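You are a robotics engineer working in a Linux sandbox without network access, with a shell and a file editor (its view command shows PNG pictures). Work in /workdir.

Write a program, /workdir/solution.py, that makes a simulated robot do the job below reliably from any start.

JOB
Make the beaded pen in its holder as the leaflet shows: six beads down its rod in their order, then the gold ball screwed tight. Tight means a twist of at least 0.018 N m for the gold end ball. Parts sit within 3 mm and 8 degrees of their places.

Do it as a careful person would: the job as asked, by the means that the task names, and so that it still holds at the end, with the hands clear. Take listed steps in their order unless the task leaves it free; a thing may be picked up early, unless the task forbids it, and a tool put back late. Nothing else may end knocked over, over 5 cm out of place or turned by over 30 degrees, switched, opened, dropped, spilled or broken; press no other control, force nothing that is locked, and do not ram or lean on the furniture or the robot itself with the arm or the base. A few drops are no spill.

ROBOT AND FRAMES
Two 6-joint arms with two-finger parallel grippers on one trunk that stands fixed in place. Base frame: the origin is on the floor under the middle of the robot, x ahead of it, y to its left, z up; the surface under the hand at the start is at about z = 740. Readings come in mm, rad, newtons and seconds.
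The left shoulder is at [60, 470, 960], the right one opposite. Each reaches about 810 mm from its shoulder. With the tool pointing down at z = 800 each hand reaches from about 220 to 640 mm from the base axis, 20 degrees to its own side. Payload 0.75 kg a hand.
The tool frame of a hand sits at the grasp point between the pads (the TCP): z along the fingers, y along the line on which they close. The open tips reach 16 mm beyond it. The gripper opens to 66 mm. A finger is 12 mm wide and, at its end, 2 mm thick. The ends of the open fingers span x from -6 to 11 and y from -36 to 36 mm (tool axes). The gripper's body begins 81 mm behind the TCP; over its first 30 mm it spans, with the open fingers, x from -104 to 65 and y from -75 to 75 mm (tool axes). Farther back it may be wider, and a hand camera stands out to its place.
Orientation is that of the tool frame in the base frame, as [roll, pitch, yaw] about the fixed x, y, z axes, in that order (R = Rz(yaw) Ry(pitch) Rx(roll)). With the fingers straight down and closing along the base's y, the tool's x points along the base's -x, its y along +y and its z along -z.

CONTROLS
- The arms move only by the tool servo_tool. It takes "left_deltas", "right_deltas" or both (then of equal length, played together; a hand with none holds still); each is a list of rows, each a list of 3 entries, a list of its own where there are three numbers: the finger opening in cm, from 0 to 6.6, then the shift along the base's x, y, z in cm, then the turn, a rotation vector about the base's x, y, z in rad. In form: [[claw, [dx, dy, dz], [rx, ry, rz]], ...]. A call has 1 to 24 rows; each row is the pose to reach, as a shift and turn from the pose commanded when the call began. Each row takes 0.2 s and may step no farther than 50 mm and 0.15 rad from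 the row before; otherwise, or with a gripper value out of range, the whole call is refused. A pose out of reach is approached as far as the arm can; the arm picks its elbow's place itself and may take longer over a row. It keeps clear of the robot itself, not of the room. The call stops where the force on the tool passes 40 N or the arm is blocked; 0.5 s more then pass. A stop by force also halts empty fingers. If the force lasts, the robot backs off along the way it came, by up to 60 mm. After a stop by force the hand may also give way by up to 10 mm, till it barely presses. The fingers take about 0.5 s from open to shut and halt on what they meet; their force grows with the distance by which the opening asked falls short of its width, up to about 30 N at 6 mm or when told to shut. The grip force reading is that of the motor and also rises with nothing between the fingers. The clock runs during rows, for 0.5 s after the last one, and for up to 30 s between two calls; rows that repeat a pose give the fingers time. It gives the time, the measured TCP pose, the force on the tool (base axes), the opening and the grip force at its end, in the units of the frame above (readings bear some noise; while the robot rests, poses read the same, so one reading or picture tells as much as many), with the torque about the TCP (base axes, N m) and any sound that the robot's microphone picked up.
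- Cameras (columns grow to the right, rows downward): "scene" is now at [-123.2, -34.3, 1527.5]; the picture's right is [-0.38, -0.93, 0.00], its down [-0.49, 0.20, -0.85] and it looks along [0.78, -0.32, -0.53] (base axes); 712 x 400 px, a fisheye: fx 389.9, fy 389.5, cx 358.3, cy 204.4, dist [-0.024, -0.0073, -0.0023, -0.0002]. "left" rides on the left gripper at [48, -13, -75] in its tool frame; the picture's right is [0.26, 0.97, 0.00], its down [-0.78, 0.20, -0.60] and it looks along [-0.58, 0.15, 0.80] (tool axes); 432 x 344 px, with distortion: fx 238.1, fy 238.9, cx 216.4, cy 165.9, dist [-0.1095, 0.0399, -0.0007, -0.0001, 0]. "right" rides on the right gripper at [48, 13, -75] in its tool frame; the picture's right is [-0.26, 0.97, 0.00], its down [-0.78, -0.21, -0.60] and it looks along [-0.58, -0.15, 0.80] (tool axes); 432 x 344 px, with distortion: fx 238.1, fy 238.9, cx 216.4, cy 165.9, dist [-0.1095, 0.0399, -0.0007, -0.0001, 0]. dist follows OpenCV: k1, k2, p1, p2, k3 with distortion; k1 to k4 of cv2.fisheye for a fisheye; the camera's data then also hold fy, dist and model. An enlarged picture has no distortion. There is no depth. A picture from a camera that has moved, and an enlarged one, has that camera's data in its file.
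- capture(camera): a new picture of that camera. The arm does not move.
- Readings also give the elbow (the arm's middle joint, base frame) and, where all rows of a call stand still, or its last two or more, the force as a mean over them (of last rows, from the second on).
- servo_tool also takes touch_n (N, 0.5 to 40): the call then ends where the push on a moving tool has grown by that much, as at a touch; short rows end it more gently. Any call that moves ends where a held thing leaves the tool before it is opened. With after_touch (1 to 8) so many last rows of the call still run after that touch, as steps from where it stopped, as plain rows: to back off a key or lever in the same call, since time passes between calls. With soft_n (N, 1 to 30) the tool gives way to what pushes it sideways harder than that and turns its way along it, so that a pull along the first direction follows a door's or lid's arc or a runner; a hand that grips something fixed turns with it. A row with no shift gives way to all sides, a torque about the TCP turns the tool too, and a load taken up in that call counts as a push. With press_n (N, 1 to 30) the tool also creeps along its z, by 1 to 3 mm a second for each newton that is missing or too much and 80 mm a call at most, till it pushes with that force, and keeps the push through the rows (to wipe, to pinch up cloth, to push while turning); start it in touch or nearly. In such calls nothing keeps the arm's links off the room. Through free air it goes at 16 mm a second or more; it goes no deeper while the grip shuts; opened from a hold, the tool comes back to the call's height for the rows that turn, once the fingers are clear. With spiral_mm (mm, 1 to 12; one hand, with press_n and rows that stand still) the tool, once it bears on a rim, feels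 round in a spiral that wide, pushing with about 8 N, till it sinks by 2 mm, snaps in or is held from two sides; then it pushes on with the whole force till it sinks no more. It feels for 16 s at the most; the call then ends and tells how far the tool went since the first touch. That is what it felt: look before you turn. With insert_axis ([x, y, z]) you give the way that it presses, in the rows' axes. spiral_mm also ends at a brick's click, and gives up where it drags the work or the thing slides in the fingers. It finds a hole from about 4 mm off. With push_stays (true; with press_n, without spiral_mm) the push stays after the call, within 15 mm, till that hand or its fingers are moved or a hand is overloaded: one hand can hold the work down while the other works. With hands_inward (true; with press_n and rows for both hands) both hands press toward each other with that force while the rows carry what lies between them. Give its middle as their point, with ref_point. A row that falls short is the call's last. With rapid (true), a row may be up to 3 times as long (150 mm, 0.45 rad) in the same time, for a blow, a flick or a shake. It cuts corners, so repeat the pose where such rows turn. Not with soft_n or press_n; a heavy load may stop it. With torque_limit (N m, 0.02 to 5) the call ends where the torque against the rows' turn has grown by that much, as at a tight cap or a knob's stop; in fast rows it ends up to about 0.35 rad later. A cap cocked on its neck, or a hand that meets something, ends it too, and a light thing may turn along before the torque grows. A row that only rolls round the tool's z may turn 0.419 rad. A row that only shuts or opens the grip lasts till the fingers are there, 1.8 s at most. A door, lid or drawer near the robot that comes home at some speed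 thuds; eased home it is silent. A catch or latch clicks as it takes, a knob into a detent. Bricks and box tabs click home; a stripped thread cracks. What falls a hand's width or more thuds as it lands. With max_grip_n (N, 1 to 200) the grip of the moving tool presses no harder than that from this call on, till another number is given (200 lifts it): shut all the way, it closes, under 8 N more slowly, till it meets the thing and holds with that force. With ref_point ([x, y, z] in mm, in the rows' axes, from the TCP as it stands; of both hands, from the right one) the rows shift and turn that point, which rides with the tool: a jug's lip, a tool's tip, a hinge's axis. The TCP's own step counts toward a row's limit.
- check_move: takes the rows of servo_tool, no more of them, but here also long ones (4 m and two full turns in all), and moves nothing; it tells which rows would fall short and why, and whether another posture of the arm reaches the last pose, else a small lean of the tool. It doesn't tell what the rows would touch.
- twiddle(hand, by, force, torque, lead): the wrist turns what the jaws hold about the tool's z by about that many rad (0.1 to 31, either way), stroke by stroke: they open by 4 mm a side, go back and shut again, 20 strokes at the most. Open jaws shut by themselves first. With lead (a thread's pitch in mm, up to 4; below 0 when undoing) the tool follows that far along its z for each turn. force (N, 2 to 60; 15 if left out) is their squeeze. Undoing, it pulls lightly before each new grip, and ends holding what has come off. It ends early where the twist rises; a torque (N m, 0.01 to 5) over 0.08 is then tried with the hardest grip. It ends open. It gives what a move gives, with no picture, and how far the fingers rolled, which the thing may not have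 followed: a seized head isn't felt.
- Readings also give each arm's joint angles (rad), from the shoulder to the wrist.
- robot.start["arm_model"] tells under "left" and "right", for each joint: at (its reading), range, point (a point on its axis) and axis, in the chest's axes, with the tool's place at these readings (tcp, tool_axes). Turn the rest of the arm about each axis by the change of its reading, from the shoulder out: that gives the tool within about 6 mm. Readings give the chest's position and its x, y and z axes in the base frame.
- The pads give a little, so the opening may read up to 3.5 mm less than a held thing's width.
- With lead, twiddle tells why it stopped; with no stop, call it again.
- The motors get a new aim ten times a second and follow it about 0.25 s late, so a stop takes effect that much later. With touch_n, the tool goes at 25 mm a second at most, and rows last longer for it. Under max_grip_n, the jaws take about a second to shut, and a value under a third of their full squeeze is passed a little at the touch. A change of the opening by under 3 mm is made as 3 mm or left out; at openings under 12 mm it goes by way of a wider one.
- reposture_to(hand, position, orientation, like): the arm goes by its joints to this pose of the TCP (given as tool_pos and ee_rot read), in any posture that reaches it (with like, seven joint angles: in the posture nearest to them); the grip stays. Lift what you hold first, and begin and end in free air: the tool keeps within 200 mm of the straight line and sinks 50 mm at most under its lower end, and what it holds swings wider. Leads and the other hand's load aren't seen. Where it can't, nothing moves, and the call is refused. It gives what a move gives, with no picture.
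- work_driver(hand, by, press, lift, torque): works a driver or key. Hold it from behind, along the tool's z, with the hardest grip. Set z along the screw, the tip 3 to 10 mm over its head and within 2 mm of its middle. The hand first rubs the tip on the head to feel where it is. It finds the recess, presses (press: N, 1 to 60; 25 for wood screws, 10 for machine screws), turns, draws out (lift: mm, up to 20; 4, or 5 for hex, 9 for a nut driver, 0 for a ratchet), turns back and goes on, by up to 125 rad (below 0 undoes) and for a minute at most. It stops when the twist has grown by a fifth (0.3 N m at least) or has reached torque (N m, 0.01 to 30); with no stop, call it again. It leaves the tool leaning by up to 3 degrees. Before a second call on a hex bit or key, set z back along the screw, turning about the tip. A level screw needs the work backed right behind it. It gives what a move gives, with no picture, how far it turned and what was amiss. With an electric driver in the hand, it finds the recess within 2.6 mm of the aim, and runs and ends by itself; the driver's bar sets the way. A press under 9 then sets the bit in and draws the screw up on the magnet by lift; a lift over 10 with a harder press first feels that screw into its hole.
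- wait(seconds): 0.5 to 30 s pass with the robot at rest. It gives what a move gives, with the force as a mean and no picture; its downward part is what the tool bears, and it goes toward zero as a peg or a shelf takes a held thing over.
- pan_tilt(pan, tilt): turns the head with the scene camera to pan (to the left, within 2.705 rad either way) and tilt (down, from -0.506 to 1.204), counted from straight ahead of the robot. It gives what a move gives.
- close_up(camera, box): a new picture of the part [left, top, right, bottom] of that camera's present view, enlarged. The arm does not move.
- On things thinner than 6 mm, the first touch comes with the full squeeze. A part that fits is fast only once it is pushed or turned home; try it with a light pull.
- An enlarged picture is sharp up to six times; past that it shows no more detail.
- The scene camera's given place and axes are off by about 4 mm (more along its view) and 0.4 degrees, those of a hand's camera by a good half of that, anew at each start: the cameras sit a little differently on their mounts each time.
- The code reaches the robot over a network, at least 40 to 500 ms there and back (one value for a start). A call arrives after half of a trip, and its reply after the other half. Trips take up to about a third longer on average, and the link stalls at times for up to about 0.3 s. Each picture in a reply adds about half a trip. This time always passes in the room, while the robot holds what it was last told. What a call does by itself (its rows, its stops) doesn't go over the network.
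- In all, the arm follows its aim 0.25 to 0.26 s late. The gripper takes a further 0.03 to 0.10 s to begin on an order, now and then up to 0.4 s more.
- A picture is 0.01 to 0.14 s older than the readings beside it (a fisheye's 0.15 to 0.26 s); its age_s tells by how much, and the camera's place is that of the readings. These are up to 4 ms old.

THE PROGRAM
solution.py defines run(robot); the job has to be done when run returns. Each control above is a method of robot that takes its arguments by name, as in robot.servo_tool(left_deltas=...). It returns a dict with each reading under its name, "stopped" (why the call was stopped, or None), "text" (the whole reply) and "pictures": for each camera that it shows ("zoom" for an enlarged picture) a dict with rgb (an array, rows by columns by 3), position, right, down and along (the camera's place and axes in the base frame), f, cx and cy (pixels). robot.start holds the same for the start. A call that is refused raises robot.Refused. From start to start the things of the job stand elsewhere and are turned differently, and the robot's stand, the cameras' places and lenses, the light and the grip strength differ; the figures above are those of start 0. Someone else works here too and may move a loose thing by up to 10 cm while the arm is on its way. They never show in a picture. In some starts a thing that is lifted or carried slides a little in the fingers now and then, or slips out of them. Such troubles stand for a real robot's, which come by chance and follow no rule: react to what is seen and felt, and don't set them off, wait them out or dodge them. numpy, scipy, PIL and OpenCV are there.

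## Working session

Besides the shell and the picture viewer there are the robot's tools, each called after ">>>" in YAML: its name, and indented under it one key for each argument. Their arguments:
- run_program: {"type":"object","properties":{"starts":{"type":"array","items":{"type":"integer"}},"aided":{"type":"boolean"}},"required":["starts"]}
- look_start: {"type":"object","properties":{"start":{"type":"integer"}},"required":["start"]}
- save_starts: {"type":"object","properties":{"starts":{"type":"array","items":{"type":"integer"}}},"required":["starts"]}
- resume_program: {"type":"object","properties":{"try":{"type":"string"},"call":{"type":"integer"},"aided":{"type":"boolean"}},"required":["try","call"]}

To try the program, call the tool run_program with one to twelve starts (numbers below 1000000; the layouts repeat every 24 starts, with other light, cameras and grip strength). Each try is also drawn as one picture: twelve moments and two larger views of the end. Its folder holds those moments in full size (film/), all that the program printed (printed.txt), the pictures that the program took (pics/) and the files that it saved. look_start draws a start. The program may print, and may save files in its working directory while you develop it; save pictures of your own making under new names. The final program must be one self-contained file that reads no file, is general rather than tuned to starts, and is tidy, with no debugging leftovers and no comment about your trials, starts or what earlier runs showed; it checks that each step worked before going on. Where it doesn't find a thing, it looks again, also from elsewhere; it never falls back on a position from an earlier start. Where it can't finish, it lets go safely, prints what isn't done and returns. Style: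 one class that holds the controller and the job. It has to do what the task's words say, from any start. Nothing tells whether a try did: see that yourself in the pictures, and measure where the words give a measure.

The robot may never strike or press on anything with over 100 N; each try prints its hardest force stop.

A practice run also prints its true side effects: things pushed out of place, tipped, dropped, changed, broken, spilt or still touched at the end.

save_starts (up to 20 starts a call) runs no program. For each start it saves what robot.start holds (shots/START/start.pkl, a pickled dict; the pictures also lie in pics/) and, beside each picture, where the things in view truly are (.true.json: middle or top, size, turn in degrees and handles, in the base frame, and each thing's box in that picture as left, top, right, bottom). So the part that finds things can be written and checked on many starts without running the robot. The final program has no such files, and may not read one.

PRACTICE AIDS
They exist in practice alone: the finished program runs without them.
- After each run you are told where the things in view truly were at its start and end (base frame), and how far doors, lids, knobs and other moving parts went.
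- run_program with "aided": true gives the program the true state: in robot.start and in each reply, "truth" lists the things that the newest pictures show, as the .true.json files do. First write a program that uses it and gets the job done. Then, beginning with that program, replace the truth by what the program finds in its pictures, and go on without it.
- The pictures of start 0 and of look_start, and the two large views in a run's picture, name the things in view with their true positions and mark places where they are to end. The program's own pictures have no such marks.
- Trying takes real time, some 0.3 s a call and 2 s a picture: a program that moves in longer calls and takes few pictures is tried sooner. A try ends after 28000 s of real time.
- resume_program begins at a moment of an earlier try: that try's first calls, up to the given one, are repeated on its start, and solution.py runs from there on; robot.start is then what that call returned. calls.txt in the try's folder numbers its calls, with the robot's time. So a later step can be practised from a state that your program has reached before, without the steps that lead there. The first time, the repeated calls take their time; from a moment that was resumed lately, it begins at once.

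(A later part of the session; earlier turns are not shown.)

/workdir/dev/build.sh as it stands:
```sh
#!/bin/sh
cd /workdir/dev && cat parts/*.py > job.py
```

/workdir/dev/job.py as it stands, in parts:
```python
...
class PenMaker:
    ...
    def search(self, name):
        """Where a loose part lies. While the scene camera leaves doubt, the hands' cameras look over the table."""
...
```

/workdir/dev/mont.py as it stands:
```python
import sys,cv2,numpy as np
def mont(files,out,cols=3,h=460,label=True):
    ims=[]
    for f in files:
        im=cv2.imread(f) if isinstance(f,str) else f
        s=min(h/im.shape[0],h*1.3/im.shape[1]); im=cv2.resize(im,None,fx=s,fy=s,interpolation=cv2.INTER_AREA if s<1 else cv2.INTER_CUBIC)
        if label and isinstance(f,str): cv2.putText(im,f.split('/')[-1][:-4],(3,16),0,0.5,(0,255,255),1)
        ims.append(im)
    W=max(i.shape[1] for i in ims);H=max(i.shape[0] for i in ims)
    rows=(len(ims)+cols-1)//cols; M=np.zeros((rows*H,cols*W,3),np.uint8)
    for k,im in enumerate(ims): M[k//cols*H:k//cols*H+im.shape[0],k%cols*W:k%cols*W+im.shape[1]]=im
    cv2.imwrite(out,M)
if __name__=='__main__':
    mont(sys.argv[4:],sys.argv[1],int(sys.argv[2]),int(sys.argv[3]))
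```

```bash
cd /workdir && ls runs/051_start238/pics | grep -E "^(08[5-9]|09|10|11|12[0-2]).*png" | tr '\n' ' '; ls runs/051_start239/pics | grep -E "^(11|12|13|14[0-9]).*png" | tr '\n' ' '; python3 dev/mont.py /tmp/m.png 6 220 runs/051_start238/pics/{087,089,093,100,107,110,114,121}_zoom.png runs/051_start239/pics/{11,12,13}*_zoom.png 2>&1 | tail -3
```

```text
090_zoom.png 096_zoom.png 097_zoom.png 098_zoom.png 099_zoom.png 101_zoom.png 105_zoom.png 107_zoom.png 110_zoom.png 114_zoom.png 110_zoom.png 112_zoom.png 117_zoom.png 124_zoom.png 129_zoom.png 130_zoom.png 131_zoom.png 133_zoom.png 134_zoom.png 138_zoom.png 140_zoom.png 142_zoom.png 144_zoom.png 146_zoom.png 149_zoom.png     s=min(h/im.shape[0],h*1.3/im.shape[1]); im=cv2.resize(im,None,fx=s,fy=s,interpolation=cv2.INTER_AREA if s<1 else cv2.INTER_CUBIC)
            ^^^^^^^^
AttributeError: 'NoneType' object has no attribute 'shape'
```

View /tmp/m.png

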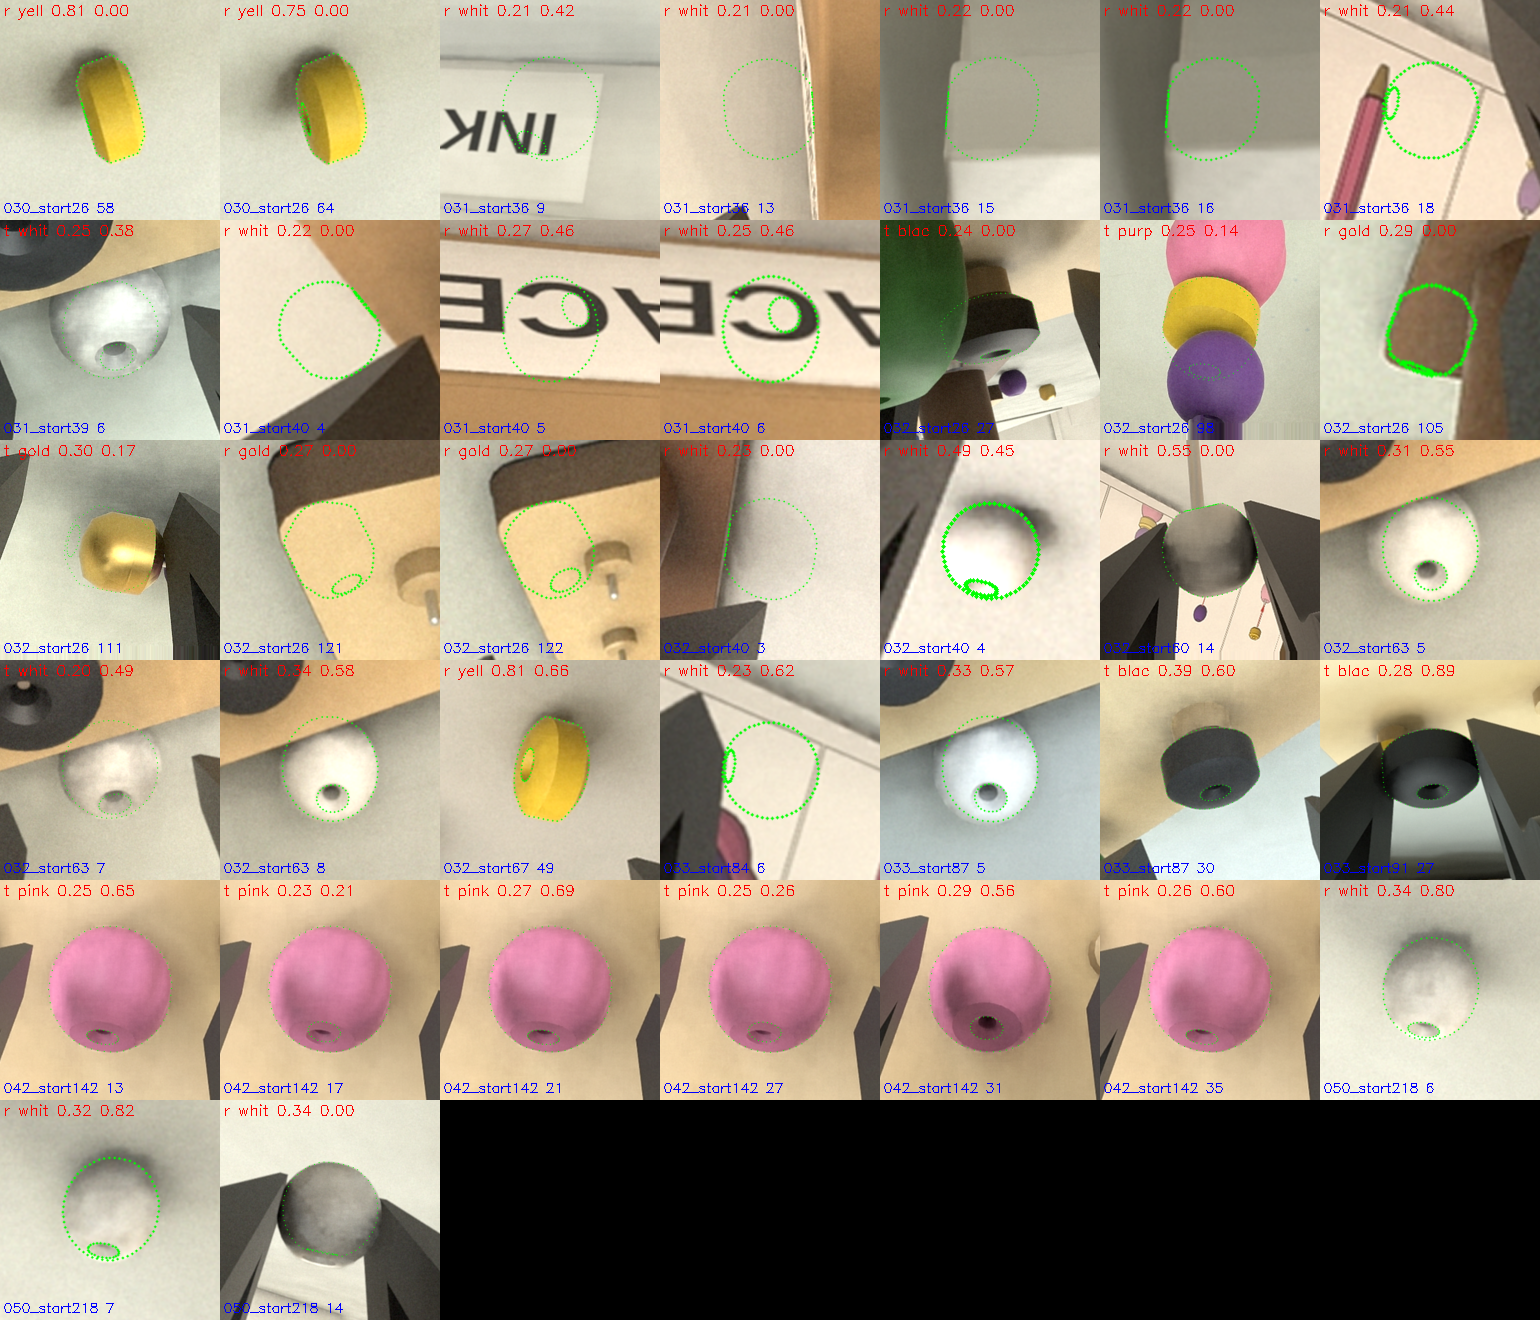

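```bash
cd /workdir && python3 - <<'E'
import glob,re
for s,marks in ((238,(93,114)),(239,(130,))):
    calls=[l.split() for l in open(f'runs/051_start{s}/calls.txt') if l[0].isdigit()]
    cu=[int(c[0]) for c in calls if c[3]=='close_up']
    z=sorted(glob.glob(f'runs/051_start{s}/pics/*_zoom.png'),key=lambda f:int(f.split('/')[-1].split('_')[0]))
    print(s,len(cu),len(z))
    out=[]
    for m in marks:
        i=cu.index(m); out+=z[i-3:i+3]
    open(f'/tmp/l{s}','w').write(' '.join(out))
E
python3 dev/mont.py /tmp/m2.png 6 200 $(cat /tmp/l238) $(cat /tmp/l239)
```

```text
238 256 256
239 240 240
```

View /tmp/m2.png

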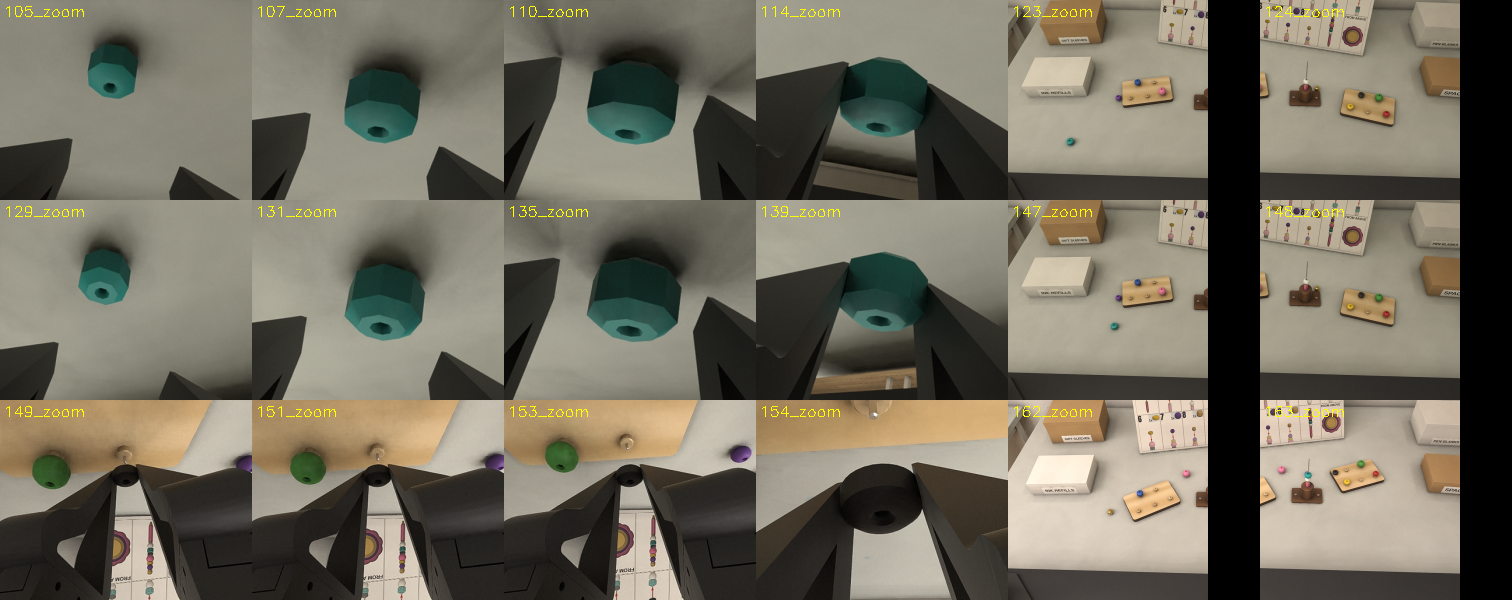

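```bash
cd /workdir && cmp solution.py dev/job.py && python3 - <<'E'
import ast,re
src=open('solution.py').read(); t=ast.parse(src)
names=[]
for n in t.body:
    if isinstance(n,(ast.FunctionDef,ast.ClassDef)): names.append(n.name)
    if isinstance(n,ast.ClassDef): names+=[m.name for m in n.body if isinstance(m,ast.FunctionDef)]
    if isinstance(n,ast.Assign): names+=[x.id for tg in n.targets for x in ast.walk(tg) if isinstance(x,ast.Name)]
    if isinstance(n,(ast.Import,ast.ImportFrom)): names+=[a.asname or a.name for a in n.names]
print('unused:',[n for n in names if len(re.findall(r'\b'+n+r'\b',src))<2])
print([l.strip() for l in src.splitlines() if re.search(r'\bopen\(|truth|pickle|print\(|\btrial|\bstarts? \d|debug',l)])
print(len(src.splitlines()))
E
```

```text
unused: ['ROLL', '__init__']
['print("Setback:", trouble)', 'print("Setback:", trouble)', 'print("The pen is finished.")', 'print(f"Not done ({trouble}). Still to be fitted:", ", ".join(list(PARTS)[len(self.done):]))']
1387
```

>>> run_program:
  starts: [240,241,242,243,244,245,246,247,248,249,250,251]

```text
start 240: the program ran to its end; ended at 895 s after 669 calls; force stops 0; side effects: none; picture: runs/052_start240/film.png
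truly, at the start (base frame, mm): white round bead middle [358.0, 69.0, 748.0], turned -112.0 degrees; teal faceted bead middle [498.0, 46.0, 747.0], turned 81.0 degrees; black flat bead middle [497.0, -178.0, 763.0], turned -100.0 degrees; pink ribbed bead middle [568.0, 269.0, 751.0], turned -20.0 degrees; yellow flat bead middle [447.0, -142.0, 763.0], turned -100.0 degrees; purple round bead middle [428.0, 247.0, 748.0], turned 2.0 degrees; gold end ball middle [548.0, 151.0, 760.0], turned -100.0 degrees; red round bead middle [429.0, -249.0, 766.0], turned -100.0 degrees; pink pen blank middle [475.0, -40.0, 829.0], turned -90.0 degrees; green ribbed bead middle [488.0, -232.0, 769.0], turned -100.0 degrees; bead board middle [465.0, -200.0, 752.0], turned -100.0 degrees; bead board middle [536.0, 163.0, 752.0], turned -110.0 degrees; blue faceted bead middle [572.0, 179.0, 765.0], turned -110.0 degrees
truly, at the end (base frame, mm): white round bead middle [475.0, -40.0, 825.0], turned -130.0 degrees; teal faceted bead middle [475.0, -40.0, 841.0], turned 75.0 degrees; black flat bead middle [475.0, -40.0, 854.0], turned -99.0 degrees; pink ribbed bead middle [474.0, -40.0, 869.0], turned -33.0 degrees; yellow flat bead middle [474.0, -40.0, 885.0], turned -99.0 degrees; purple round bead middle [474.0, -40.0, 898.0], turned 139.0 degrees; gold end ball middle [475.0, -40.0, 915.0], turned -175.0 degrees; white supply box middle [550.0, 460.0, 767.0], turned -87.0 degrees; brown supply box middle [560.0, -540.0, 767.0], turned -94.0 degrees; bead board middle [467.0, -202.0, 752.0], turned -100.0 degrees; blue faceted bead middle [572.0, 179.0, 765.0], turned -110.0 degrees
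Setback: the right arm stopped short: stopped in row 4 (right hand): the held thing left the tool; the commanded pose is now the measured one
The pen is finished.

start 241: the program ran to its end; ended at 870 s after 711 calls; force stops 0; side effects: none; picture: runs/052_start241/film.png
truly, at the start (base frame, mm): white round bead middle [328.0, -77.0, 749.0], turned 128.0 degrees; teal faceted bead middle [575.0, 101.0, 747.0], turned -38.0 degrees; black flat bead middle [453.0, 11.0, 763.0], turned -79.0 degrees; yellow flat bead middle [393.0, 27.0, 763.0], turned -79.0 degrees; purple round bead middle [417.0, 261.0, 748.0], turned 157.0 degrees; gold end ball middle [456.0, 342.0, 748.0], turned 30.0 degrees; blue faceted bead middle [553.0, 372.0, 765.0], turned -90.0 degrees; bead board middle [525.0, 345.0, 752.0], turned -90.0 degrees; red round bead middle [413.0, -79.0, 766.0], turned -79.0 degrees; green ribbed bead middle [463.0, -42.0, 769.0], turned -79.0 degrees; bead board middle [430.0, -21.0, 752.0], turned -79.0 degrees; pink pen blank middle [525.0, 160.0, 829.0], turned -90.0 degrees; white supply box middle [600.0, 660.0, 767.0], turned -87.0 degrees
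truly, at the end (base frame, mm): teal faceted bead middle [525.0, 160.0, 841.0], turned -106.0 degrees; black flat bead middle [525.0, 160.0, 854.0], turned -65.0 degrees; pink ribbed bead middle [524.0, 160.0, 869.0], turned -105.0 degrees; yellow flat bead middle [524.0, 160.0, 885.0], turned -58.0 degrees; purple round bead middle [525.0, 160.0, 898.0], turned -53.0 degrees; gold end ball middle [525.0, 160.0, 915.0], turned -54.0 degrees; blue faceted bead middle [553.0, 372.0, 765.0], turned -90.0 degrees; bead board middle [525.0, 345.0, 752.0], turned -90.0 degrees; brown supply box middle [610.0, -340.0, 767.0], turned -94.0 degrees; pink pen blank middle [525.0, 160.0, 829.0], turned -94.0 degrees
Setback: the white round bead isn't where it seemed to be
Setback: the left arm stopped short: stopped in row 4 (left hand): the held thing left the tool; the commanded pose is now the measured one
The pen is finished.

start 242: the program ran to its end; ended at 972 s after 784 calls; force stops 0; side effects: none; picture: runs/052_start242/film.png
truly, at the start (base frame, mm): white round bead middle [574.0, 86.0, 748.0], turned -33.0 degrees; teal faceted bead middle [415.0, 234.0, 747.0], turned 158.0 degrees; black flat bead middle [533.0, -155.0, 763.0], turned -64.0 degrees; pink ribbed bead middle [651.0, 104.0, 751.0], turned 24.0 degrees; yellow flat bead middle [470.0, -155.0, 763.0], turned -64.0 degrees; purple round bead middle [478.0, 60.0, 748.0], turned -136.0 degrees; gold end ball middle [412.0, 198.0, 748.0], turned -9.0 degrees; red round bead middle [519.0, -252.0, 766.0], turned -64.0 degrees; bead board middle [520.0, -191.0, 752.0], turned -64.0 degrees; green ribbed bead middle [557.0, -203.0, 769.0], turned -64.0 degrees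; pink pen blank middle [525.0, 10.0, 829.0], turned -90.0 degrees; bead board middle [525.0, 195.0, 752.0], turned -90.0 degrees; blue faceted bead middle [553.0, 222.0, 765.0], turned -90.0 degrees
truly, at the end (base frame, mm): white round bead middle [525.0, 10.0, 825.0], turned -22.0 degrees; teal faceted bead middle [525.0, 9.0, 841.0], turned 9.0 degrees; black flat bead middle [525.0, 9.0, 854.0], turned 11.0 degrees; pink ribbed bead middle [525.0, 10.0, 869.0], turned -6.0 degrees; yellow flat bead middle [525.0, 10.0, 885.0], turned 10.0 degrees; purple round bead middle [526.0, 10.0, 898.0], turned 157.0 degrees; gold end ball middle [525.0, 10.0, 915.0], turned 174.0 degrees; white supply box middle [600.0, 510.0, 767.0], turned -87.0 degrees; brown supply box middle [610.0, -490.0, 767.0], turned -94.0 degrees; blue faceted bead middle [553.0, 222.0, 765.0], turned -90.0 degrees; bead board middle [525.0, 195.0, 752.0], turned -90.0 degrees
The pen is finished.

start 243: the program ran to its end; ended at 875 s after 735 calls; force stops 0; side effects: none; picture: runs/052_start243/film.png
truly, at the start (base frame, mm): white round bead middle [423.0, 52.0, 749.0], turned -47.0 degrees; black flat bead middle [549.0, -145.0, 763.0], turned -102.0 degrees; pink ribbed bead middle [617.0, 127.0, 751.0], turned 36.0 degrees; yellow flat bead middle [500.0, -107.0, 763.0], turned -102.0 degrees; purple round bead middle [400.0, -33.0, 748.0], turned 105.0 degrees; gold end ball middle [601.0, 272.0, 748.0], turned 33.0 degrees; red round bead middle [477.0, -213.0, 766.0], turned -102.0 degrees; green ribbed bead middle [538.0, -198.0, 769.0], turned -102.0 degrees; bead board middle [516.0, -166.0, 752.0], turned -102.0 degrees; pink pen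 blank middle [525.0, 60.0, 829.0], turned -90.0 degrees; bead board middle [525.0, 245.0, 752.0], turned -90.0 degrees
truly, at the end (base frame, mm): white round bead middle [525.0, 60.0, 825.0], turned 99.0 degrees; teal faceted bead middle [525.0, 60.0, 841.0], turned -95.0 degrees; black flat bead middle [525.0, 60.0, 854.0], turned -64.0 degrees; pink ribbed bead middle [526.0, 60.0, 869.0], turned 26.0 degrees; yellow flat bead middle [525.0, 60.0, 885.0], turned -23.0 degrees; purple round bead middle [526.0, 60.0, 898.0], turned 113.0 degrees; gold end ball middle [525.0, 60.0, 915.0], turned -92.0 degrees; brown supply box middle [610.0, -440.0, 767.0], turned -94.0 degrees; blue faceted bead middle [553.0, 272.0, 765.0], turned -90.0 degrees; white supply box middle [600.0, 560.0, 767.0], turned -87.0 degrees; bead board middle [525.0, 245.0, 752.0], turned -90.0 degrees
Setback: the part has turned in the fingers
Setback: the left arm stopped short: stopped in row 4 (left hand): the held thing left the tool; the commanded pose is now the measured one
The pen is finished.

start 244: the program ran to its end; ended at 712 s after 640 calls; force stops 0; side effects: none; picture: runs/052_start244/film.png
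truly, at the start (base frame, mm): white round bead middle [382.0, -209.0, 748.0], turned -68.0 degrees; teal faceted bead middle [496.0, 245.0, 747.0], turned -168.0 degrees; black flat bead middle [561.0, -220.0, 763.0], turned -66.0 degrees; yellow flat bead middle [499.0, -218.0, 763.0], turned -66.0 degrees; purple round bead middle [538.0, 18.0, 748.0], turned -65.0 degrees; gold end ball middle [429.0, 252.0, 748.0], turned 66.0 degrees; pink pen blank middle [475.0, -40.0, 829.0], turned -90.0 degrees; bead board middle [539.0, 129.0, 752.0], turned -121.0 degrees; blue faceted bead middle [577.0, 138.0, 765.0], turned -121.0 degrees; red round bead middle [543.0, -316.0, 766.0], turned -66.0 degrees; bead board middle [546.0, -256.0, 752.0], turned -66.0 degrees; green ribbed bead middle [583.0, -269.0, 769.0], turned -66.0 degrees
truly, at the end (base frame, mm): white round bead middle [475.0, -40.0, 825.0], turned 159.0 degrees; teal faceted bead middle [475.0, -40.0, 841.0], turned 51.0 degrees; pink ribbed bead middle [475.0, -40.0, 869.0], turned -38.0 degrees; yellow flat bead middle [475.0, -40.0, 885.0], turned 63.0 degrees; purple round bead middle [475.0, -40.0, 898.0], turned -27.0 degrees; gold end ball middle [475.0, -40.0, 915.0], turned 169.0 degrees; white supply box middle [550.0, 460.0, 767.0], turned -87.0 degrees; brown supply box middle [560.0, -540.0, 767.0], turned -94.0 degrees; bead board middle [545.0, -256.0, 752.0], turned -66.0 degrees
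The pen is finished.

start 245: the program ran to its end; ended at 994 s after 665 calls; force stops 0; side effects: none; picture: runs/052_start245/film.png
truly, at the start (base frame, mm): white round bead middle [580.0, 55.0, 748.0], turned -48.0 degrees; teal faceted bead middle [376.0, 23.0, 747.0], turned -12.0 degrees; black flat bead middle [427.0, -120.0, 763.0], turned -61.0 degrees; pink ribbed bead middle [352.0, 130.0, 751.0], turned -67.0 degrees; yellow flat bead middle [365.0, -124.0, 763.0], turned -61.0 degrees; purple round bead middle [399.0, 157.0, 748.0], turned 141.0 degrees; gold end ball middle [554.0, 229.0, 748.0], turned 86.0 degrees; pink pen blank middle [475.0, 60.0, 829.0], turned -90.0 degrees; bead board middle [456.0, 221.0, 752.0], turned -83.0 degrees; blue faceted bead middle [481.0, 251.0, 765.0], turned -83.0 degrees; red round bead middle [418.0, -218.0, 766.0], turned -61.0 degrees; green ribbed bead middle [454.0, -167.0, 769.0], turned -61.0 degrees; bead board middle [416.0, -157.0, 752.0], turned -61.0 degrees
truly, at the end (base frame, mm): white round bead middle [476.0, 60.0, 825.0], turned -29.0 degrees; teal faceted bead middle [475.0, 60.0, 841.0], turned -1.0 degrees; black flat bead middle [475.0, 60.0, 854.0], turned -47.0 degrees; pink ribbed bead middle [476.0, 60.0, 869.0], turned 156.0 degrees; yellow flat bead middle [476.0, 60.0, 885.0], turned -23.0 degrees; purple round bead middle [475.0, 60.0, 898.0], turned 92.0 degrees; gold end ball middle [475.0, 60.0, 915.0], turned 15.0 degrees; brown supply box middle [560.0, -440.0, 767.0], turned -94.0 degrees; blue faceted bead middle [481.0, 251.0, 765.0], turned -83.0 degrees; white supply box middle [550.0, 560.0, 767.0], turned -87.0 degrees; bead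 board middle [456.0, 221.0, 752.0], turned -83.0 degrees
The pen is finished.

start 246: the program ran to its end; ended at 977 s after 695 calls; force stops 0; side effects: none; picture: runs/052_start246/film.png
truly, at the start (base frame, mm): white round bead middle [578.0, -120.0, 748.0], turned 9.0 degrees; teal faceted bead middle [533.0, 12.0, 747.0], turned -83.0 degrees; black flat bead middle [507.0, -175.0, 763.0], turned -87.0 degrees; pink ribbed bead middle [369.0, -3.0, 751.0], turned 70.0 degrees; yellow flat bead middle [449.0, -151.0, 763.0], turned -87.0 degrees; purple round bead middle [392.0, -119.0, 748.0], turned -156.0 degrees; gold end ball middle [370.0, 134.0, 748.0], turned -102.0 degrees; pink pen blank middle [475.0, -40.0, 829.0], turned -90.0 degrees; bead board middle [475.0, 145.0, 752.0], turned -90.0 degrees; blue faceted bead middle [503.0, 172.0, 765.0], turned -90.0 degrees; red round bead middle [455.0, -259.0, 766.0], turned -87.0 degrees; green ribbed bead middle [509.0, -229.0, 769.0], turned -87.0 degrees; bead board middle [480.0, -203.0, 752.0], turned -87.0 degrees; leaflet middle [751.0, -51.0, 873.0], turned -104.0 degrees
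truly, at the end (base frame, mm): teal faceted bead middle [474.0, -40.0, 841.0], turned -96.0 degrees; pink ribbed bead middle [474.0, -40.0, 869.0], turned 65.0 degrees; yellow flat bead middle [474.0, -40.0, 885.0], turned 167.0 degrees; purple round bead middle [473.0, -40.0, 898.0], turned -53.0 degrees; gold end ball middle [473.0, -40.0, 915.0], turned -158.0 degrees; white supply box middle [550.0, 460.0, 767.0], turned -87.0 degrees; brown supply box middle [560.0, -540.0, 767.0], turned -94.0 degrees; blue faceted bead middle [503.0, 172.0, 765.0], turned -90.0 degrees; bead board middle [477.0, -204.0, 752.0], turned -85.0 degrees
The pen is finished.

start 247: the program ran to its end; ended at 983 s after 688 calls; force stops 0; side effects: none; picture: runs/052_start247/film.png
truly, at the start (base frame, mm): white round bead middle [559.0, -213.0, 748.0], turned -66.0 degrees; teal faceted bead middle [567.0, 53.0, 747.0], turned -125.0 degrees; black flat bead middle [426.0, -262.0, 763.0], turned -64.0 degrees; pink ribbed bead middle [599.0, -107.0, 751.0], turned -178.0 degrees; yellow flat bead middle [364.0, -262.0, 763.0], turned -64.0 degrees; purple round bead middle [380.0, 165.0, 748.0], turned 60.0 degrees; bead board middle [475.0, 45.0, 752.0], turned -90.0 degrees; blue faceted bead middle [503.0, 72.0, 765.0], turned -90.0 degrees; pink pen blank middle [475.0, -140.0, 829.0], turned -90.0 degrees; red round bead middle [412.0, -359.0, 766.0], turned -64.0 degrees; green ribbed bead middle [450.0, -310.0, 769.0], turned -64.0 degrees; bead board middle [413.0, -298.0, 752.0], turned -64.0 degrees
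truly, at the end (base frame, mm): teal faceted bead middle [475.0, -140.0, 841.0], turned -35.0 degrees; black flat bead middle [475.0, -140.0, 854.0], turned 175.0 degrees; pink ribbed bead middle [475.0, -140.0, 869.0], turned 175.0 degrees; yellow flat bead middle [475.0, -140.0, 885.0], turned 134.0 degrees; purple round bead middle [475.0, -140.0, 898.0], turned 27.0 degrees; gold end ball middle [475.0, -141.0, 915.0], turned -139.0 degrees; white supply box middle [550.0, 360.0, 767.0], turned -87.0 degrees; green ribbed bead middle [449.0, -311.0, 769.0], turned -63.0 degrees; bead board middle [412.0, -300.0, 752.0], turned -63.0 degrees; brown supply box middle [560.0, -640.0, 767.0], turned -94.0 degrees
The pen is finished.

start 248: the program ran to its end; ended at 966 s after 698 calls; force stops 0; side effects: none; picture: runs/052_start248/film.png
truly, at the start (base frame, mm): white round bead middle [385.0, 72.0, 748.0], turned 173.0 degrees; teal faceted bead middle [435.0, 216.0, 747.0], turned -169.0 degrees; black flat bead middle [525.0, -99.0, 763.0], turned -68.0 degrees; pink ribbed bead middle [528.0, 132.0, 751.0], turned -123.0 degrees; yellow flat bead middle [463.0, -95.0, 763.0], turned -68.0 degrees; purple round bead middle [408.0, -13.0, 748.0], turned -71.0 degrees; gold end ball middle [396.0, 129.0, 748.0], turned 121.0 degrees; pink pen blank middle [475.0, 60.0, 829.0], turned -90.0 degrees; red round bead middle [504.0, -195.0, 766.0], turned -68.0 degrees; bead board middle [510.0, -134.0, 752.0], turned -68.0 degrees; green ribbed bead middle [546.0, -149.0, 769.0], turned -68.0 degrees; bead board middle [492.0, 254.0, 752.0], turned -77.0 degrees; blue faceted bead middle [513.0, 287.0, 765.0], turned -77.0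 degrees
truly, at the end (base frame, mm): white round bead middle [475.0, 59.0, 825.0], turned 64.0 degrees; teal faceted bead middle [475.0, 60.0, 841.0], turned 110.0 degrees; black flat bead middle [475.0, 60.0, 854.0], turned 4.0 degrees; pink ribbed bead middle [475.0, 60.0, 869.0], turned -135.0 degrees; yellow flat bead middle [475.0, 60.0, 885.0], turned -68.0 degrees; purple round bead middle [475.0, 60.0, 898.0], turned -87.0 degrees; gold end ball middle [475.0, 60.0, 915.0], turned -36.0 degrees; brown supply box middle [560.0, -440.0, 767.0], turned -94.0 degrees; blue faceted bead middle [513.0, 287.0, 765.0], turned -77.0 degrees; white supply box middle [550.0, 560.0, 767.0], turned -87.0 degrees; bead board middle [492.0, 254.0, 752.0], turned -77.0 degrees; red round bead middle [503.0, -193.0, 766.0], turned -67.0 degrees
Setback: the part has turned in the fingers
The pen is finished.

start 249: the program ran to its end; ended at 657 s after 591 calls; force stops 0; side effects: none; picture: runs/052_start249/film.png
truly, at the start (base frame, mm): white round bead middle [401.0, -14.0, 748.0], turned -176.0 degrees; teal faceted bead middle [515.0, 142.0, 747.0], turned -144.0 degrees; pink ribbed bead middle [592.0, 148.0, 751.0], turned 51.0 degrees; purple round bead middle [438.0, 140.0, 748.0], turned -179.0 degrees; gold end ball middle [492.0, 350.0, 748.0], turned -139.0 degrees; pink pen blank middle [525.0, 60.0, 829.0], turned -90.0 degrees; bead board middle [525.0, 245.0, 752.0], turned -90.0 degrees; blue faceted bead middle [553.0, 272.0, 765.0], turned -90.0 degrees; brown supply box middle [610.0, -440.0, 767.0], turned -94.0 degrees
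truly, at the end (base frame, mm): white round bead middle [526.0, 60.0, 825.0], turned -174.0 degrees; teal faceted bead middle [525.0, 60.0, 841.0], turned -109.0 degrees; black flat bead middle [525.0, 60.0, 854.0], turned 0.0 degrees; pink ribbed bead middle [525.0, 60.0, 869.0], turned 17.0 degrees; yellow flat bead middle [525.0, 60.0, 885.0], turned -83.0 degrees; purple round bead middle [525.0, 60.0, 898.0], turned -94.0 degrees; gold end ball middle [525.0, 60.0, 915.0], turned -21.0 degrees; brown supply box middle [610.0, -440.0, 767.0], turned -94.0 degrees; blue faceted bead middle [553.0, 272.0, 765.0], turned -90.0 degrees; white supply box middle [600.0, 560.0, 767.0], turned -87.0 degrees; bead board middle [525.0, 245.0, 752.0], turned -90.0 degrees
Setback: the part is no longer where it was seen
The pen is finished.

start 250: the program ran to its end; ended at 736 s after 650 calls; force stops 0; side effects: none; picture: runs/052_start250/film.png
truly, at the start (base frame, mm): white round bead middle [480.0, -80.0, 748.0], turned -98.0 degrees; teal faceted bead middle [565.0, 61.0, 747.0], turned 21.0 degrees; black flat bead middle [452.0, -171.0, 763.0], turned -95.0 degrees; yellow flat bead middle [399.0, -139.0, 763.0], turned -95.0 degrees; purple round bead middle [475.0, 77.0, 748.0], turned -52.0 degrees; pink pen blank middle [475.0, 10.0, 829.0], turned -90.0 degrees; bead board middle [475.0, 195.0, 752.0], turned -90.0 degrees; blue faceted bead middle [503.0, 222.0, 765.0], turned -90.0 degrees; red round bead middle [390.0, -247.0, 766.0], turned -95.0 degrees; bead board middle [422.0, -195.0, 752.0], turned -95.0 degrees; green ribbed bead middle [448.0, -224.0, 769.0], turned -95.0 degrees
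truly, at the end (base frame, mm): teal faceted bead middle [475.0, 10.0, 841.0], turned 21.0 degrees; black flat bead middle [475.0, 10.0, 854.0], turned 29.0 degrees; pink ribbed bead middle [475.0, 10.0, 869.0], turned 152.0 degrees; yellow flat bead middle [475.0, 10.0, 885.0], turned 39.0 degrees; purple round bead middle [475.0, 10.0, 898.0], turned 7.0 degrees; gold end ball middle [475.0, 10.0, 915.0], turned -11.0 degrees; brown supply box middle [560.0, -490.0, 767.0], turned -94.0 degrees; white supply box middle [550.0, 510.0, 767.0], turned -87.0 degrees; green ribbed bead middle [446.0, -226.0, 769.0], turned -94.0 degrees; blue faceted bead middle [503.0, 222.0, 765.0], turned -90.0 degrees; bead board middle [420.0, -197.0, 752.0], turned -94.0 degrees
The pen is finished.

start 251: the program ran to its end; ended at 822 s after 614 calls; force stops 0; side effects: none; picture: runs/052_start251/film.png
truly, at the start (base frame, mm): white round bead middle [485.0, -57.0, 748.0], turned -85.0 degrees; teal faceted bead middle [428.0, -32.0, 747.0], turned -82.0 degrees; black flat bead middle [411.0, -182.0, 763.0], turned -127.0 degrees; pink ribbed bead middle [576.0, 169.0, 751.0], turned 28.0 degrees; yellow flat bead middle [383.0, -127.0, 763.0], turned -127.0 degrees; purple round bead middle [379.0, 32.0, 748.0], turned 69.0 degrees; gold end ball middle [466.0, 85.0, 748.0], turned -54.0 degrees; pink pen blank middle [475.0, 10.0, 829.0], turned -90.0 degrees; green ribbed bead middle [379.0, -226.0, 769.0], turned -127.0 degrees; bead board middle [475.0, 195.0, 752.0], turned -90.0 degrees; red round bead middle [318.0, -213.0, 766.0], turned -127.0 degrees; blue faceted bead middle [503.0, 222.0, 765.0], turned -90.0 degrees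; bead board middle [373.0, -187.0, 752.0], turned -127.0 degrees; brown supply box middle [560.0, -490.0, 767.0], turned -94.0 degrees
truly, at the end (base frame, mm): teal faceted bead middle [475.0, 10.0, 841.0], turned -135.0 degrees; black flat bead middle [475.0, 10.0, 854.0], turned 78.0 degrees; pink ribbed bead middle [476.0, 10.0, 869.0], turned 5.0 degrees; yellow flat bead middle [475.0, 10.0, 885.0], turned -130.0 degrees; purple round bead middle [475.0, 10.0, 898.0], turned 93.0 degrees; gold end ball middle [475.0, 10.0, 915.0], turned -62.0 degrees; white supply box middle [550.0, 510.0, 767.0], turned -87.0 degrees; brown supply box middle [560.0, -490.0, 767.0], turned -94.0 degrees; blue faceted bead middle [503.0, 222.0, 765.0], turned -90.0 degrees; green ribbed bead middle [377.0, -226.0, 769.0], turned -127.0 degrees; bead board middle [475.0, 195.0, 752.0], turned -90.0 degrees
The pen is finished.
```

```bash
cd /workdir; for s in 240 241 243; do grep reposture runs/052_start$s/calls.txt | tail -n +3 | tr '\n' ' '; tail -1 runs/052_start$s/calls.txt; done; cat dev/stub.py; cat dev/tight.py; sed -i '/^ROLL = /d' dev/parts/1_head.py; sh dev/build.sh; diff dev/job.py dev/job_051.py; grep -n "ROLL" dev/wrap.py
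```

```text
623 834.6 s reposture_to 669 894.6 s servo_tool
561 710.1 s reposture_to 711 870.4 s servo_tool
688 822.6 s reposture_to 735 875.0 s servo_tool
import sys; sys.path.insert(0,'/workdir/dev')
import wrap
def run(robot):
    wrap.go(robot)
import re,glob,sys,numpy as np
for f in sorted(glob.glob(f'runs/{sys.argv[1]}_*/log.txt')):
    H=[];Y=[];by=[]
    for l in open(f):
        m=re.search(r'= is_tight \w+ h=([\d.]+)( gold@\d+:\[.*?\] t\d+ y(-?\d+))?',l)
        if m: H.append(float(m[1])); Y.append(int(m[3] or 0))
        m=re.search(r'= stroke by=([\d.]+)',l)
        if m: by.append(float(m[1]))
    if not H: continue
    d=[-((b-a+180)%360-180) for a,b in zip(Y,Y[1:])]
    print(f[5:-8],len(H),f'by={by[-1]} h0={H[0]:.1f}','h',' '.join(f'{h:.1f}' for h in H[-13:]),'| dyaw',*d[-13:],'| mean',int(np.mean(d[:-12] or [0])))
25a26
> ROLL = np.array([0, 0, 0, 0, 0, 1.0])
```

```bash
cd /workdir && cp dev/stub.py solution.py
```

```text
(no output)
```

>>> run_program:
  starts: [230,237,240,243,248,249]
  aided: true

```text
start 230: the program ran to its end; ended at 913 s after 715 calls; force stops 0; side effects: none; picture: runs/053_start230/film.png
truly, at the start (base frame, mm): white round bead middle [410.0, 124.0, 748.0], turned 125.0 degrees; teal faceted bead middle [538.0, 146.0, 752.0], turned -180.0 degrees; pink ribbed bead middle [405.0, 175.0, 751.0], turned 64.0 degrees; gold end ball middle [573.0, 146.0, 748.0], turned -121.0 degrees; pink pen blank middle [525.0, 110.0, 829.0], turned -90.0 degrees; bead board middle [525.0, 295.0, 752.0], turned -90.0 degrees; blue faceted bead middle [553.0, 322.0, 765.0], turned -90.0 degrees
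truly, at the end (base frame, mm): white round bead middle [525.0, 110.0, 825.0], turned 15.0 degrees; teal faceted bead middle [525.0, 110.0, 841.0], turned -108.0 degrees; black flat bead middle [525.0, 110.0, 854.0], turned -151.0 degrees; pink ribbed bead middle [525.0, 110.0, 869.0], turned -72.0 degrees; yellow flat bead middle [525.0, 110.0, 885.0], turned -56.0 degrees; purple round bead middle [525.0, 110.0, 898.0], turned -52.0 degrees; gold end ball middle [525.0, 110.0, 915.0], turned -136.0 degrees; blue faceted bead middle [553.0, 322.0, 765.0], turned -90.0 degrees; brown supply box middle [610.0, -390.0, 767.0], turned -94.0 degrees; bead board middle [525.0, 295.0, 752.0], turned -90.0 degrees; white supply box middle [600.0, 610.0, 767.0], turned -87.0 degrees
The pen is finished.
calls 715 t 912 cpu 106

start 237: the program ran to its end; ended at 726 s after 599 calls; force stops 0; side effects: none; picture: runs/053_start237/film.png
truly, at the start (base frame, mm): white round bead middle [560.0, -84.0, 760.0], turned -128.0 degrees; teal faceted bead middle [486.0, 116.0, 750.0], turned 78.0 degrees; black flat bead middle [538.0, -134.0, 763.0], turned -99.0 degrees; pink ribbed bead middle [607.0, 201.0, 751.0], turned -109.0 degrees; yellow flat bead middle [487.0, -98.0, 763.0], turned -99.0 degrees; purple round bead middle [369.0, 209.0, 748.0], turned 168.0 degrees; gold end ball middle [362.0, 7.0, 748.0], turned 145.0 degrees; red round bead middle [470.0, -205.0, 766.0], turned -99.0 degrees; pink pen blank middle [475.0, 60.0, 829.0], turned -90.0 degrees; green ribbed bead middle [530.0, -187.0, 769.0], turned -99.0 degrees; bead board middle [506.0, -156.0, 752.0], turned -99.0 degrees; bead board middle [463.0, 251.0, 752.0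], turned -82.0 degrees; blue faceted bead middle [487.0, 281.0, 765.0], turned -82.0 degrees; brown supply box middle [560.0, -440.0, 767.0], turned -94.0 degrees
truly, at the end (base frame, mm): teal faceted bead middle [475.0, 59.0, 841.0], turned -52.0 degrees; black flat bead middle [475.0, 60.0, 854.0], turned -15.0 degrees; pink ribbed bead middle [475.0, 60.0, 869.0], turned -128.0 degrees; yellow flat bead middle [475.0, 60.0, 885.0], turned -9.0 degrees; purple round bead middle [475.0, 60.0, 898.0], turned -40.0 degrees; gold end ball middle [475.0, 60.0, 915.0], turned 102.0 degrees; brown supply box middle [560.0, -440.0, 767.0], turned -94.0 degrees; blue faceted bead middle [487.0, 281.0, 765.0], turned -82.0 degrees; white supply box middle [550.0, 560.0, 767.0], turned -87.0 degrees; bead board middle [463.0, 251.0, 752.0], turned -82.0 degrees
The pen is finished.
calls 599 t 726 cpu 112

start 240: the program ran to its end; ended at 929 s after 701 calls; force stops 0; side effects: none; picture: runs/053_start240/film.png
truly, at the start (base frame, mm): white round bead middle [358.0, 69.0, 748.0], turned -112.0 degrees; teal faceted bead middle [498.0, 46.0, 747.0], turned 81.0 degrees; black flat bead middle [497.0, -178.0, 763.0], turned -100.0 degrees; pink ribbed bead middle [568.0, 269.0, 751.0], turned -20.0 degrees; yellow flat bead middle [447.0, -142.0, 763.0], turned -100.0 degrees; purple round bead middle [428.0, 247.0, 748.0], turned 2.0 degrees; gold end ball middle [548.0, 151.0, 760.0], turned -100.0 degrees; red round bead middle [429.0, -249.0, 766.0], turned -100.0 degrees; pink pen blank middle [475.0, -40.0, 829.0], turned -90.0 degrees; green ribbed bead middle [488.0, -232.0, 769.0], turned -100.0 degrees; bead board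 middle [465.0, -200.0, 752.0], turned -100.0 degrees; bead board middle [536.0, 163.0, 752.0], turned -110.0 degrees; blue faceted bead middle [572.0, 179.0, 765.0], turned -110.0 degrees
truly, at the end (base frame, mm): white round bead middle [475.0, -40.0, 825.0], turned -112.0 degrees; teal faceted bead middle [475.0, -40.0, 841.0], turned 15.0 degrees; black flat bead middle [475.0, -40.0, 854.0], turned -99.0 degrees; pink ribbed bead middle [475.0, -41.0, 869.0], turned -116.0 degrees; yellow flat bead middle [475.0, -40.0, 885.0], turned -99.0 degrees; purple round bead middle [475.0, -40.0, 898.0], turned 146.0 degrees; gold end ball middle [475.0, -40.0, 914.0], turned -171.0 degrees; white supply box middle [550.0, 460.0, 767.0], turned -87.0 degrees; brown supply box middle [560.0, -540.0, 767.0], turned -94.0 degrees; bead board middle [465.0, -200.0, 752.0], turned -99.0 degrees; blue faceted bead middle [572.0, 179.0, 765.0], turned -110.0 degrees
Setback: the part has turned in the fingers
The pen is finished.
calls 701 t 929 cpu 109

start 243: the program ran to its end; ended at 980 s after 817 calls; force stops 0; side effects: none; picture: runs/053_start243/film.png
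truly, at the start (base frame, mm): white round bead middle [423.0, 52.0, 749.0], turned -47.0 degrees; black flat bead middle [549.0, -145.0, 763.0], turned -102.0 degrees; pink ribbed bead middle [617.0, 127.0, 751.0], turned 36.0 degrees; yellow flat bead middle [500.0, -107.0, 763.0], turned -102.0 degrees; purple round bead middle [400.0, -33.0, 748.0], turned 105.0 degrees; gold end ball middle [601.0, 272.0, 748.0], turned 33.0 degrees; red round bead middle [477.0, -213.0, 766.0], turned -102.0 degrees; green ribbed bead middle [538.0, -198.0, 769.0], turned -102.0 degrees; bead board middle [516.0, -166.0, 752.0], turned -102.0 degrees; pink pen blank middle [525.0, 60.0, 829.0], turned -90.0 degrees; bead board middle [525.0, 245.0, 752.0], turned -90.0 degrees
truly, at the end (base frame, mm): white round bead middle [525.0, 60.0, 825.0], turned 40.0 degrees; teal faceted bead middle [525.0, 60.0, 841.0], turned -95.0 degrees; black flat bead middle [525.0, 60.0, 854.0], turned -64.0 degrees; pink ribbed bead middle [525.0, 60.0, 869.0], turned 17.0 degrees; yellow flat bead middle [525.0, 60.0, 885.0], turned -73.0 degrees; purple round bead middle [525.0, 60.0, 898.0], turned 107.0 degrees; gold end ball middle [525.0, 60.0, 915.0], turned -66.0 degrees; brown supply box middle [610.0, -440.0, 767.0], turned -94.0 degrees; blue faceted bead middle [553.0, 272.0, 765.0], turned -90.0 degrees; white supply box middle [600.0, 560.0, 767.0], turned -87.0 degrees; bead board middle [525.0, 245.0, 752.0], turned -90.0 degrees
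Setback: the part has turned in the fingers
Setback: the white round bead isn't where it seemed to be
Setback: the part has turned in the fingers
The pen is finished.
calls 817 t 980 cpu 137

start 248: the program ran to its end; ended at 872 s after 638 calls; force stops 0; side effects: none; picture: runs/053_start248/film.png
truly, at the start (base frame, mm): white round bead middle [385.0, 72.0, 748.0], turned 173.0 degrees; teal faceted bead middle [435.0, 216.0, 747.0], turned -169.0 degrees; black flat bead middle [525.0, -99.0, 763.0], turned -68.0 degrees; pink ribbed bead middle [528.0, 132.0, 751.0], turned -123.0 degrees; yellow flat bead middle [463.0, -95.0, 763.0], turned -68.0 degrees; purple round bead middle [408.0, -13.0, 748.0], turned -71.0 degrees; gold end ball middle [396.0, 129.0, 748.0], turned 121.0 degrees; pink pen blank middle [475.0, 60.0, 829.0], turned -90.0 degrees; red round bead middle [504.0, -195.0, 766.0], turned -68.0 degrees; bead board middle [510.0, -134.0, 752.0], turned -68.0 degrees; green ribbed bead middle [546.0, -149.0, 769.0], turned -68.0 degrees; bead board middle [492.0, 254.0, 752.0], turned -77.0 degrees; blue faceted bead middle [513.0, 287.0, 765.0], turned -77.0 degrees
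truly, at the end (base frame, mm): white round bead middle [475.0, 60.0, 825.0], turned 67.0 degrees; teal faceted bead middle [475.0, 60.0, 841.0], turned 120.0 degrees; black flat bead middle [475.0, 60.0, 854.0], turned 3.0 degrees; pink ribbed bead middle [475.0, 60.0, 869.0], turned -132.0 degrees; yellow flat bead middle [475.0, 60.0, 885.0], turned -68.0 degrees; purple round bead middle [475.0, 60.0, 898.0], turned -86.0 degrees; gold end ball middle [475.0, 60.0, 915.0], turned -135.0 degrees; brown supply box middle [560.0, -440.0, 767.0], turned -94.0 degrees; blue faceted bead middle [513.0, 287.0, 765.0], turned -77.0 degrees; white supply box middle [550.0, 560.0, 767.0], turned -87.0 degrees; bead board middle [492.0, 254.0, 752.0], turned -77.0 degrees; red round bead middle [503.0, -194.0, 766.0], turned -68.0 degrees
The pen is finished.
calls 638 t 872 cpu 98

start 249: the program ran to its end; ended at 743 s after 678 calls; force stops 0; side effects: none; picture: runs/053_start249/film.png
truly, at the start (base frame, mm): white round bead middle [401.0, -14.0, 748.0], turned -176.0 degrees; teal faceted bead middle [515.0, 142.0, 747.0], turned -144.0 degrees; pink ribbed bead middle [592.0, 148.0, 751.0], turned 51.0 degrees; purple round bead middle [438.0, 140.0, 748.0], turned -179.0 degrees; gold end ball middle [492.0, 350.0, 748.0], turned -139.0 degrees; pink pen blank middle [525.0, 60.0, 829.0], turned -90.0 degrees; bead board middle [525.0, 245.0, 752.0], turned -90.0 degrees; blue faceted bead middle [553.0, 272.0, 765.0], turned -90.0 degrees; brown supply box middle [610.0, -440.0, 767.0], turned -94.0 degrees
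truly, at the end (base frame, mm): white round bead middle [525.0, 60.0, 825.0], turned 62.0 degrees; teal faceted bead middle [525.0, 60.0, 841.0], turned -118.0 degrees; black flat bead middle [525.0, 60.0, 854.0], turned 0.0 degrees; pink ribbed bead middle [525.0, 60.0, 869.0], turned 19.0 degrees; yellow flat bead middle [525.0, 60.0, 885.0], turned -55.0 degrees; purple round bead middle [525.0, 60.0, 898.0], turned -75.0 degrees; gold end ball middle [525.0, 60.0, 915.0], turned -92.0 degrees; brown supply box middle [610.0, -440.0, 767.0], turned -94.0 degrees; blue faceted bead middle [553.0, 272.0, 765.0], turned -90.0 degrees; white supply box middle [600.0, 560.0, 767.0], turned -87.0 degrees; bead board middle [525.0, 245.0, 752.0], turned -90.0 degrees
Setback: the part is no longer where it was seen
Setback: the part has turned in the fingers
The pen is finished.
calls 678 t 743 cpu 106
```

```bash
cd /workdir && cp dev/job.py solution.py && head -5 solution.py; python3 dev/tight.py 053
```

```text
"""Threads six beads on the rod of a pen that stands in its holder, and screws the gold end ball on.

Lengths are in mm and angles in rad. The scene camera gives a rough map of the table. Whatever needs
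precision is measured by the working hand's own camera, relative to that hand's fingers.
"""
053_start230 39 by=1.3 h0=20.9 h 16.7 16.5 16.4 16.2 15.9 16.1 16.3 16.1 16.0 16.3 16.1 16.3 16.3 | dyaw 70 78 64 75 64 29 -1 2 1 -2 0 2 0 | mean 72
053_start237 40 by=1.3 h0=20.3 h 16.3 16.3 16.1 16.1 16.2 16.1 16.1 16.1 15.9 16.1 16.2 16.0 16.1 | dyaw 72 70 77 58 8 6 1 3 1 2 1 0 0 | mean 72
053_start240 40 by=1.3 h0=20.8 h 16.8 16.7 16.6 16.3 16.2 16.1 16.3 16.5 16.4 16.5 16.3 16.5 16.5 | dyaw 79 72 64 48 15 7 -3 4 3 0 0 0 0 | mean 72
053_start243 40 by=1.3 h0=20.8 h 16.5 16.6 16.4 16.5 16.4 16.4 16.3 16.4 16.3 16.5 16.3 16.2 16.4 | dyaw 65 79 70 67 8 3 1 -1 -1 5 0 0 1 | mean 71
053_start248 39 by=1.3 h0=20.6 h 16.5 16.5 16.4 16.2 16.0 16.1 16.2 16.2 16.3 16.1 16.2 16.3 16.3 | dyaw 69 80 66 79 55 21 1 3 0 0 -1 0 0 | mean 71
053_start249 40 by=1.3 h0=20.4 h 16.7 16.6 16.4 16.3 16.4 16.3 16.5 16.3 16.3 16.2 16.4 16.3 16.3 | dyaw 70 62 74 64 69 52 2 0 1 1 -2 3 1 | mean 67
```

```bash
cd /workdir && for s in 240 243 249; do echo "== $s"; grep -v "= move" runs/053_start$s/log.txt | grep -B9 "RAISE RuntimeError('the part has turned" | grep -v "^--" | grep -E "inspect|find_rod \[|align|RAISE" | cut -c1-190 | awk '!seen[$3$4$5$1]++' ; done
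```

```text
== 240
 182  277.1   = find_rod [474.6 -37.8 917.6] skew=[2.1 0.6 0.0]
 182  277.1   > align l [474.6 -37.8 917.6]
 185  279.5    = inspect c=[5.8 0.1 13.8] lean=56.1 side=-0.2 op=21.8 pink@185:[477.0, -40.0, 923.0] t175 y-29
 185  279.5    RAISE RuntimeError('the part has turned in the fingers')
== 243
 110  156.8   = inspect c=[3.1 0.2 9.3] lean=64.6 side=4.5 op=16.6 whit@110:[529.0, 59.0, 918.0] t33 y114
 116  165.4   = find_rod [521.2 54.5 916.9] skew=[-0.6 3.9 0.0]
 116  165.4   > align l [521.2 54.5 916.9]
 116  165.4    RAISE RuntimeError('the part has turned in the fingers')
 250  353.0   = find_rod [523.3 64.2 909.8] skew=[3.6 2.6 0.0]
 250  353.0   > align r [523.3 64.2 909.8]
 250  353.0    RAISE RuntimeError('the part has turned in the fingers')
== 249
 154  191.9   = find_rod [519.2 68.2 914.0] skew=[2.6 3.3 0.0]
 154  191.9   > align r [519.2 68.2 914.0]
 154  191.9    RAISE RuntimeError('the part has turned in the fingers')
```

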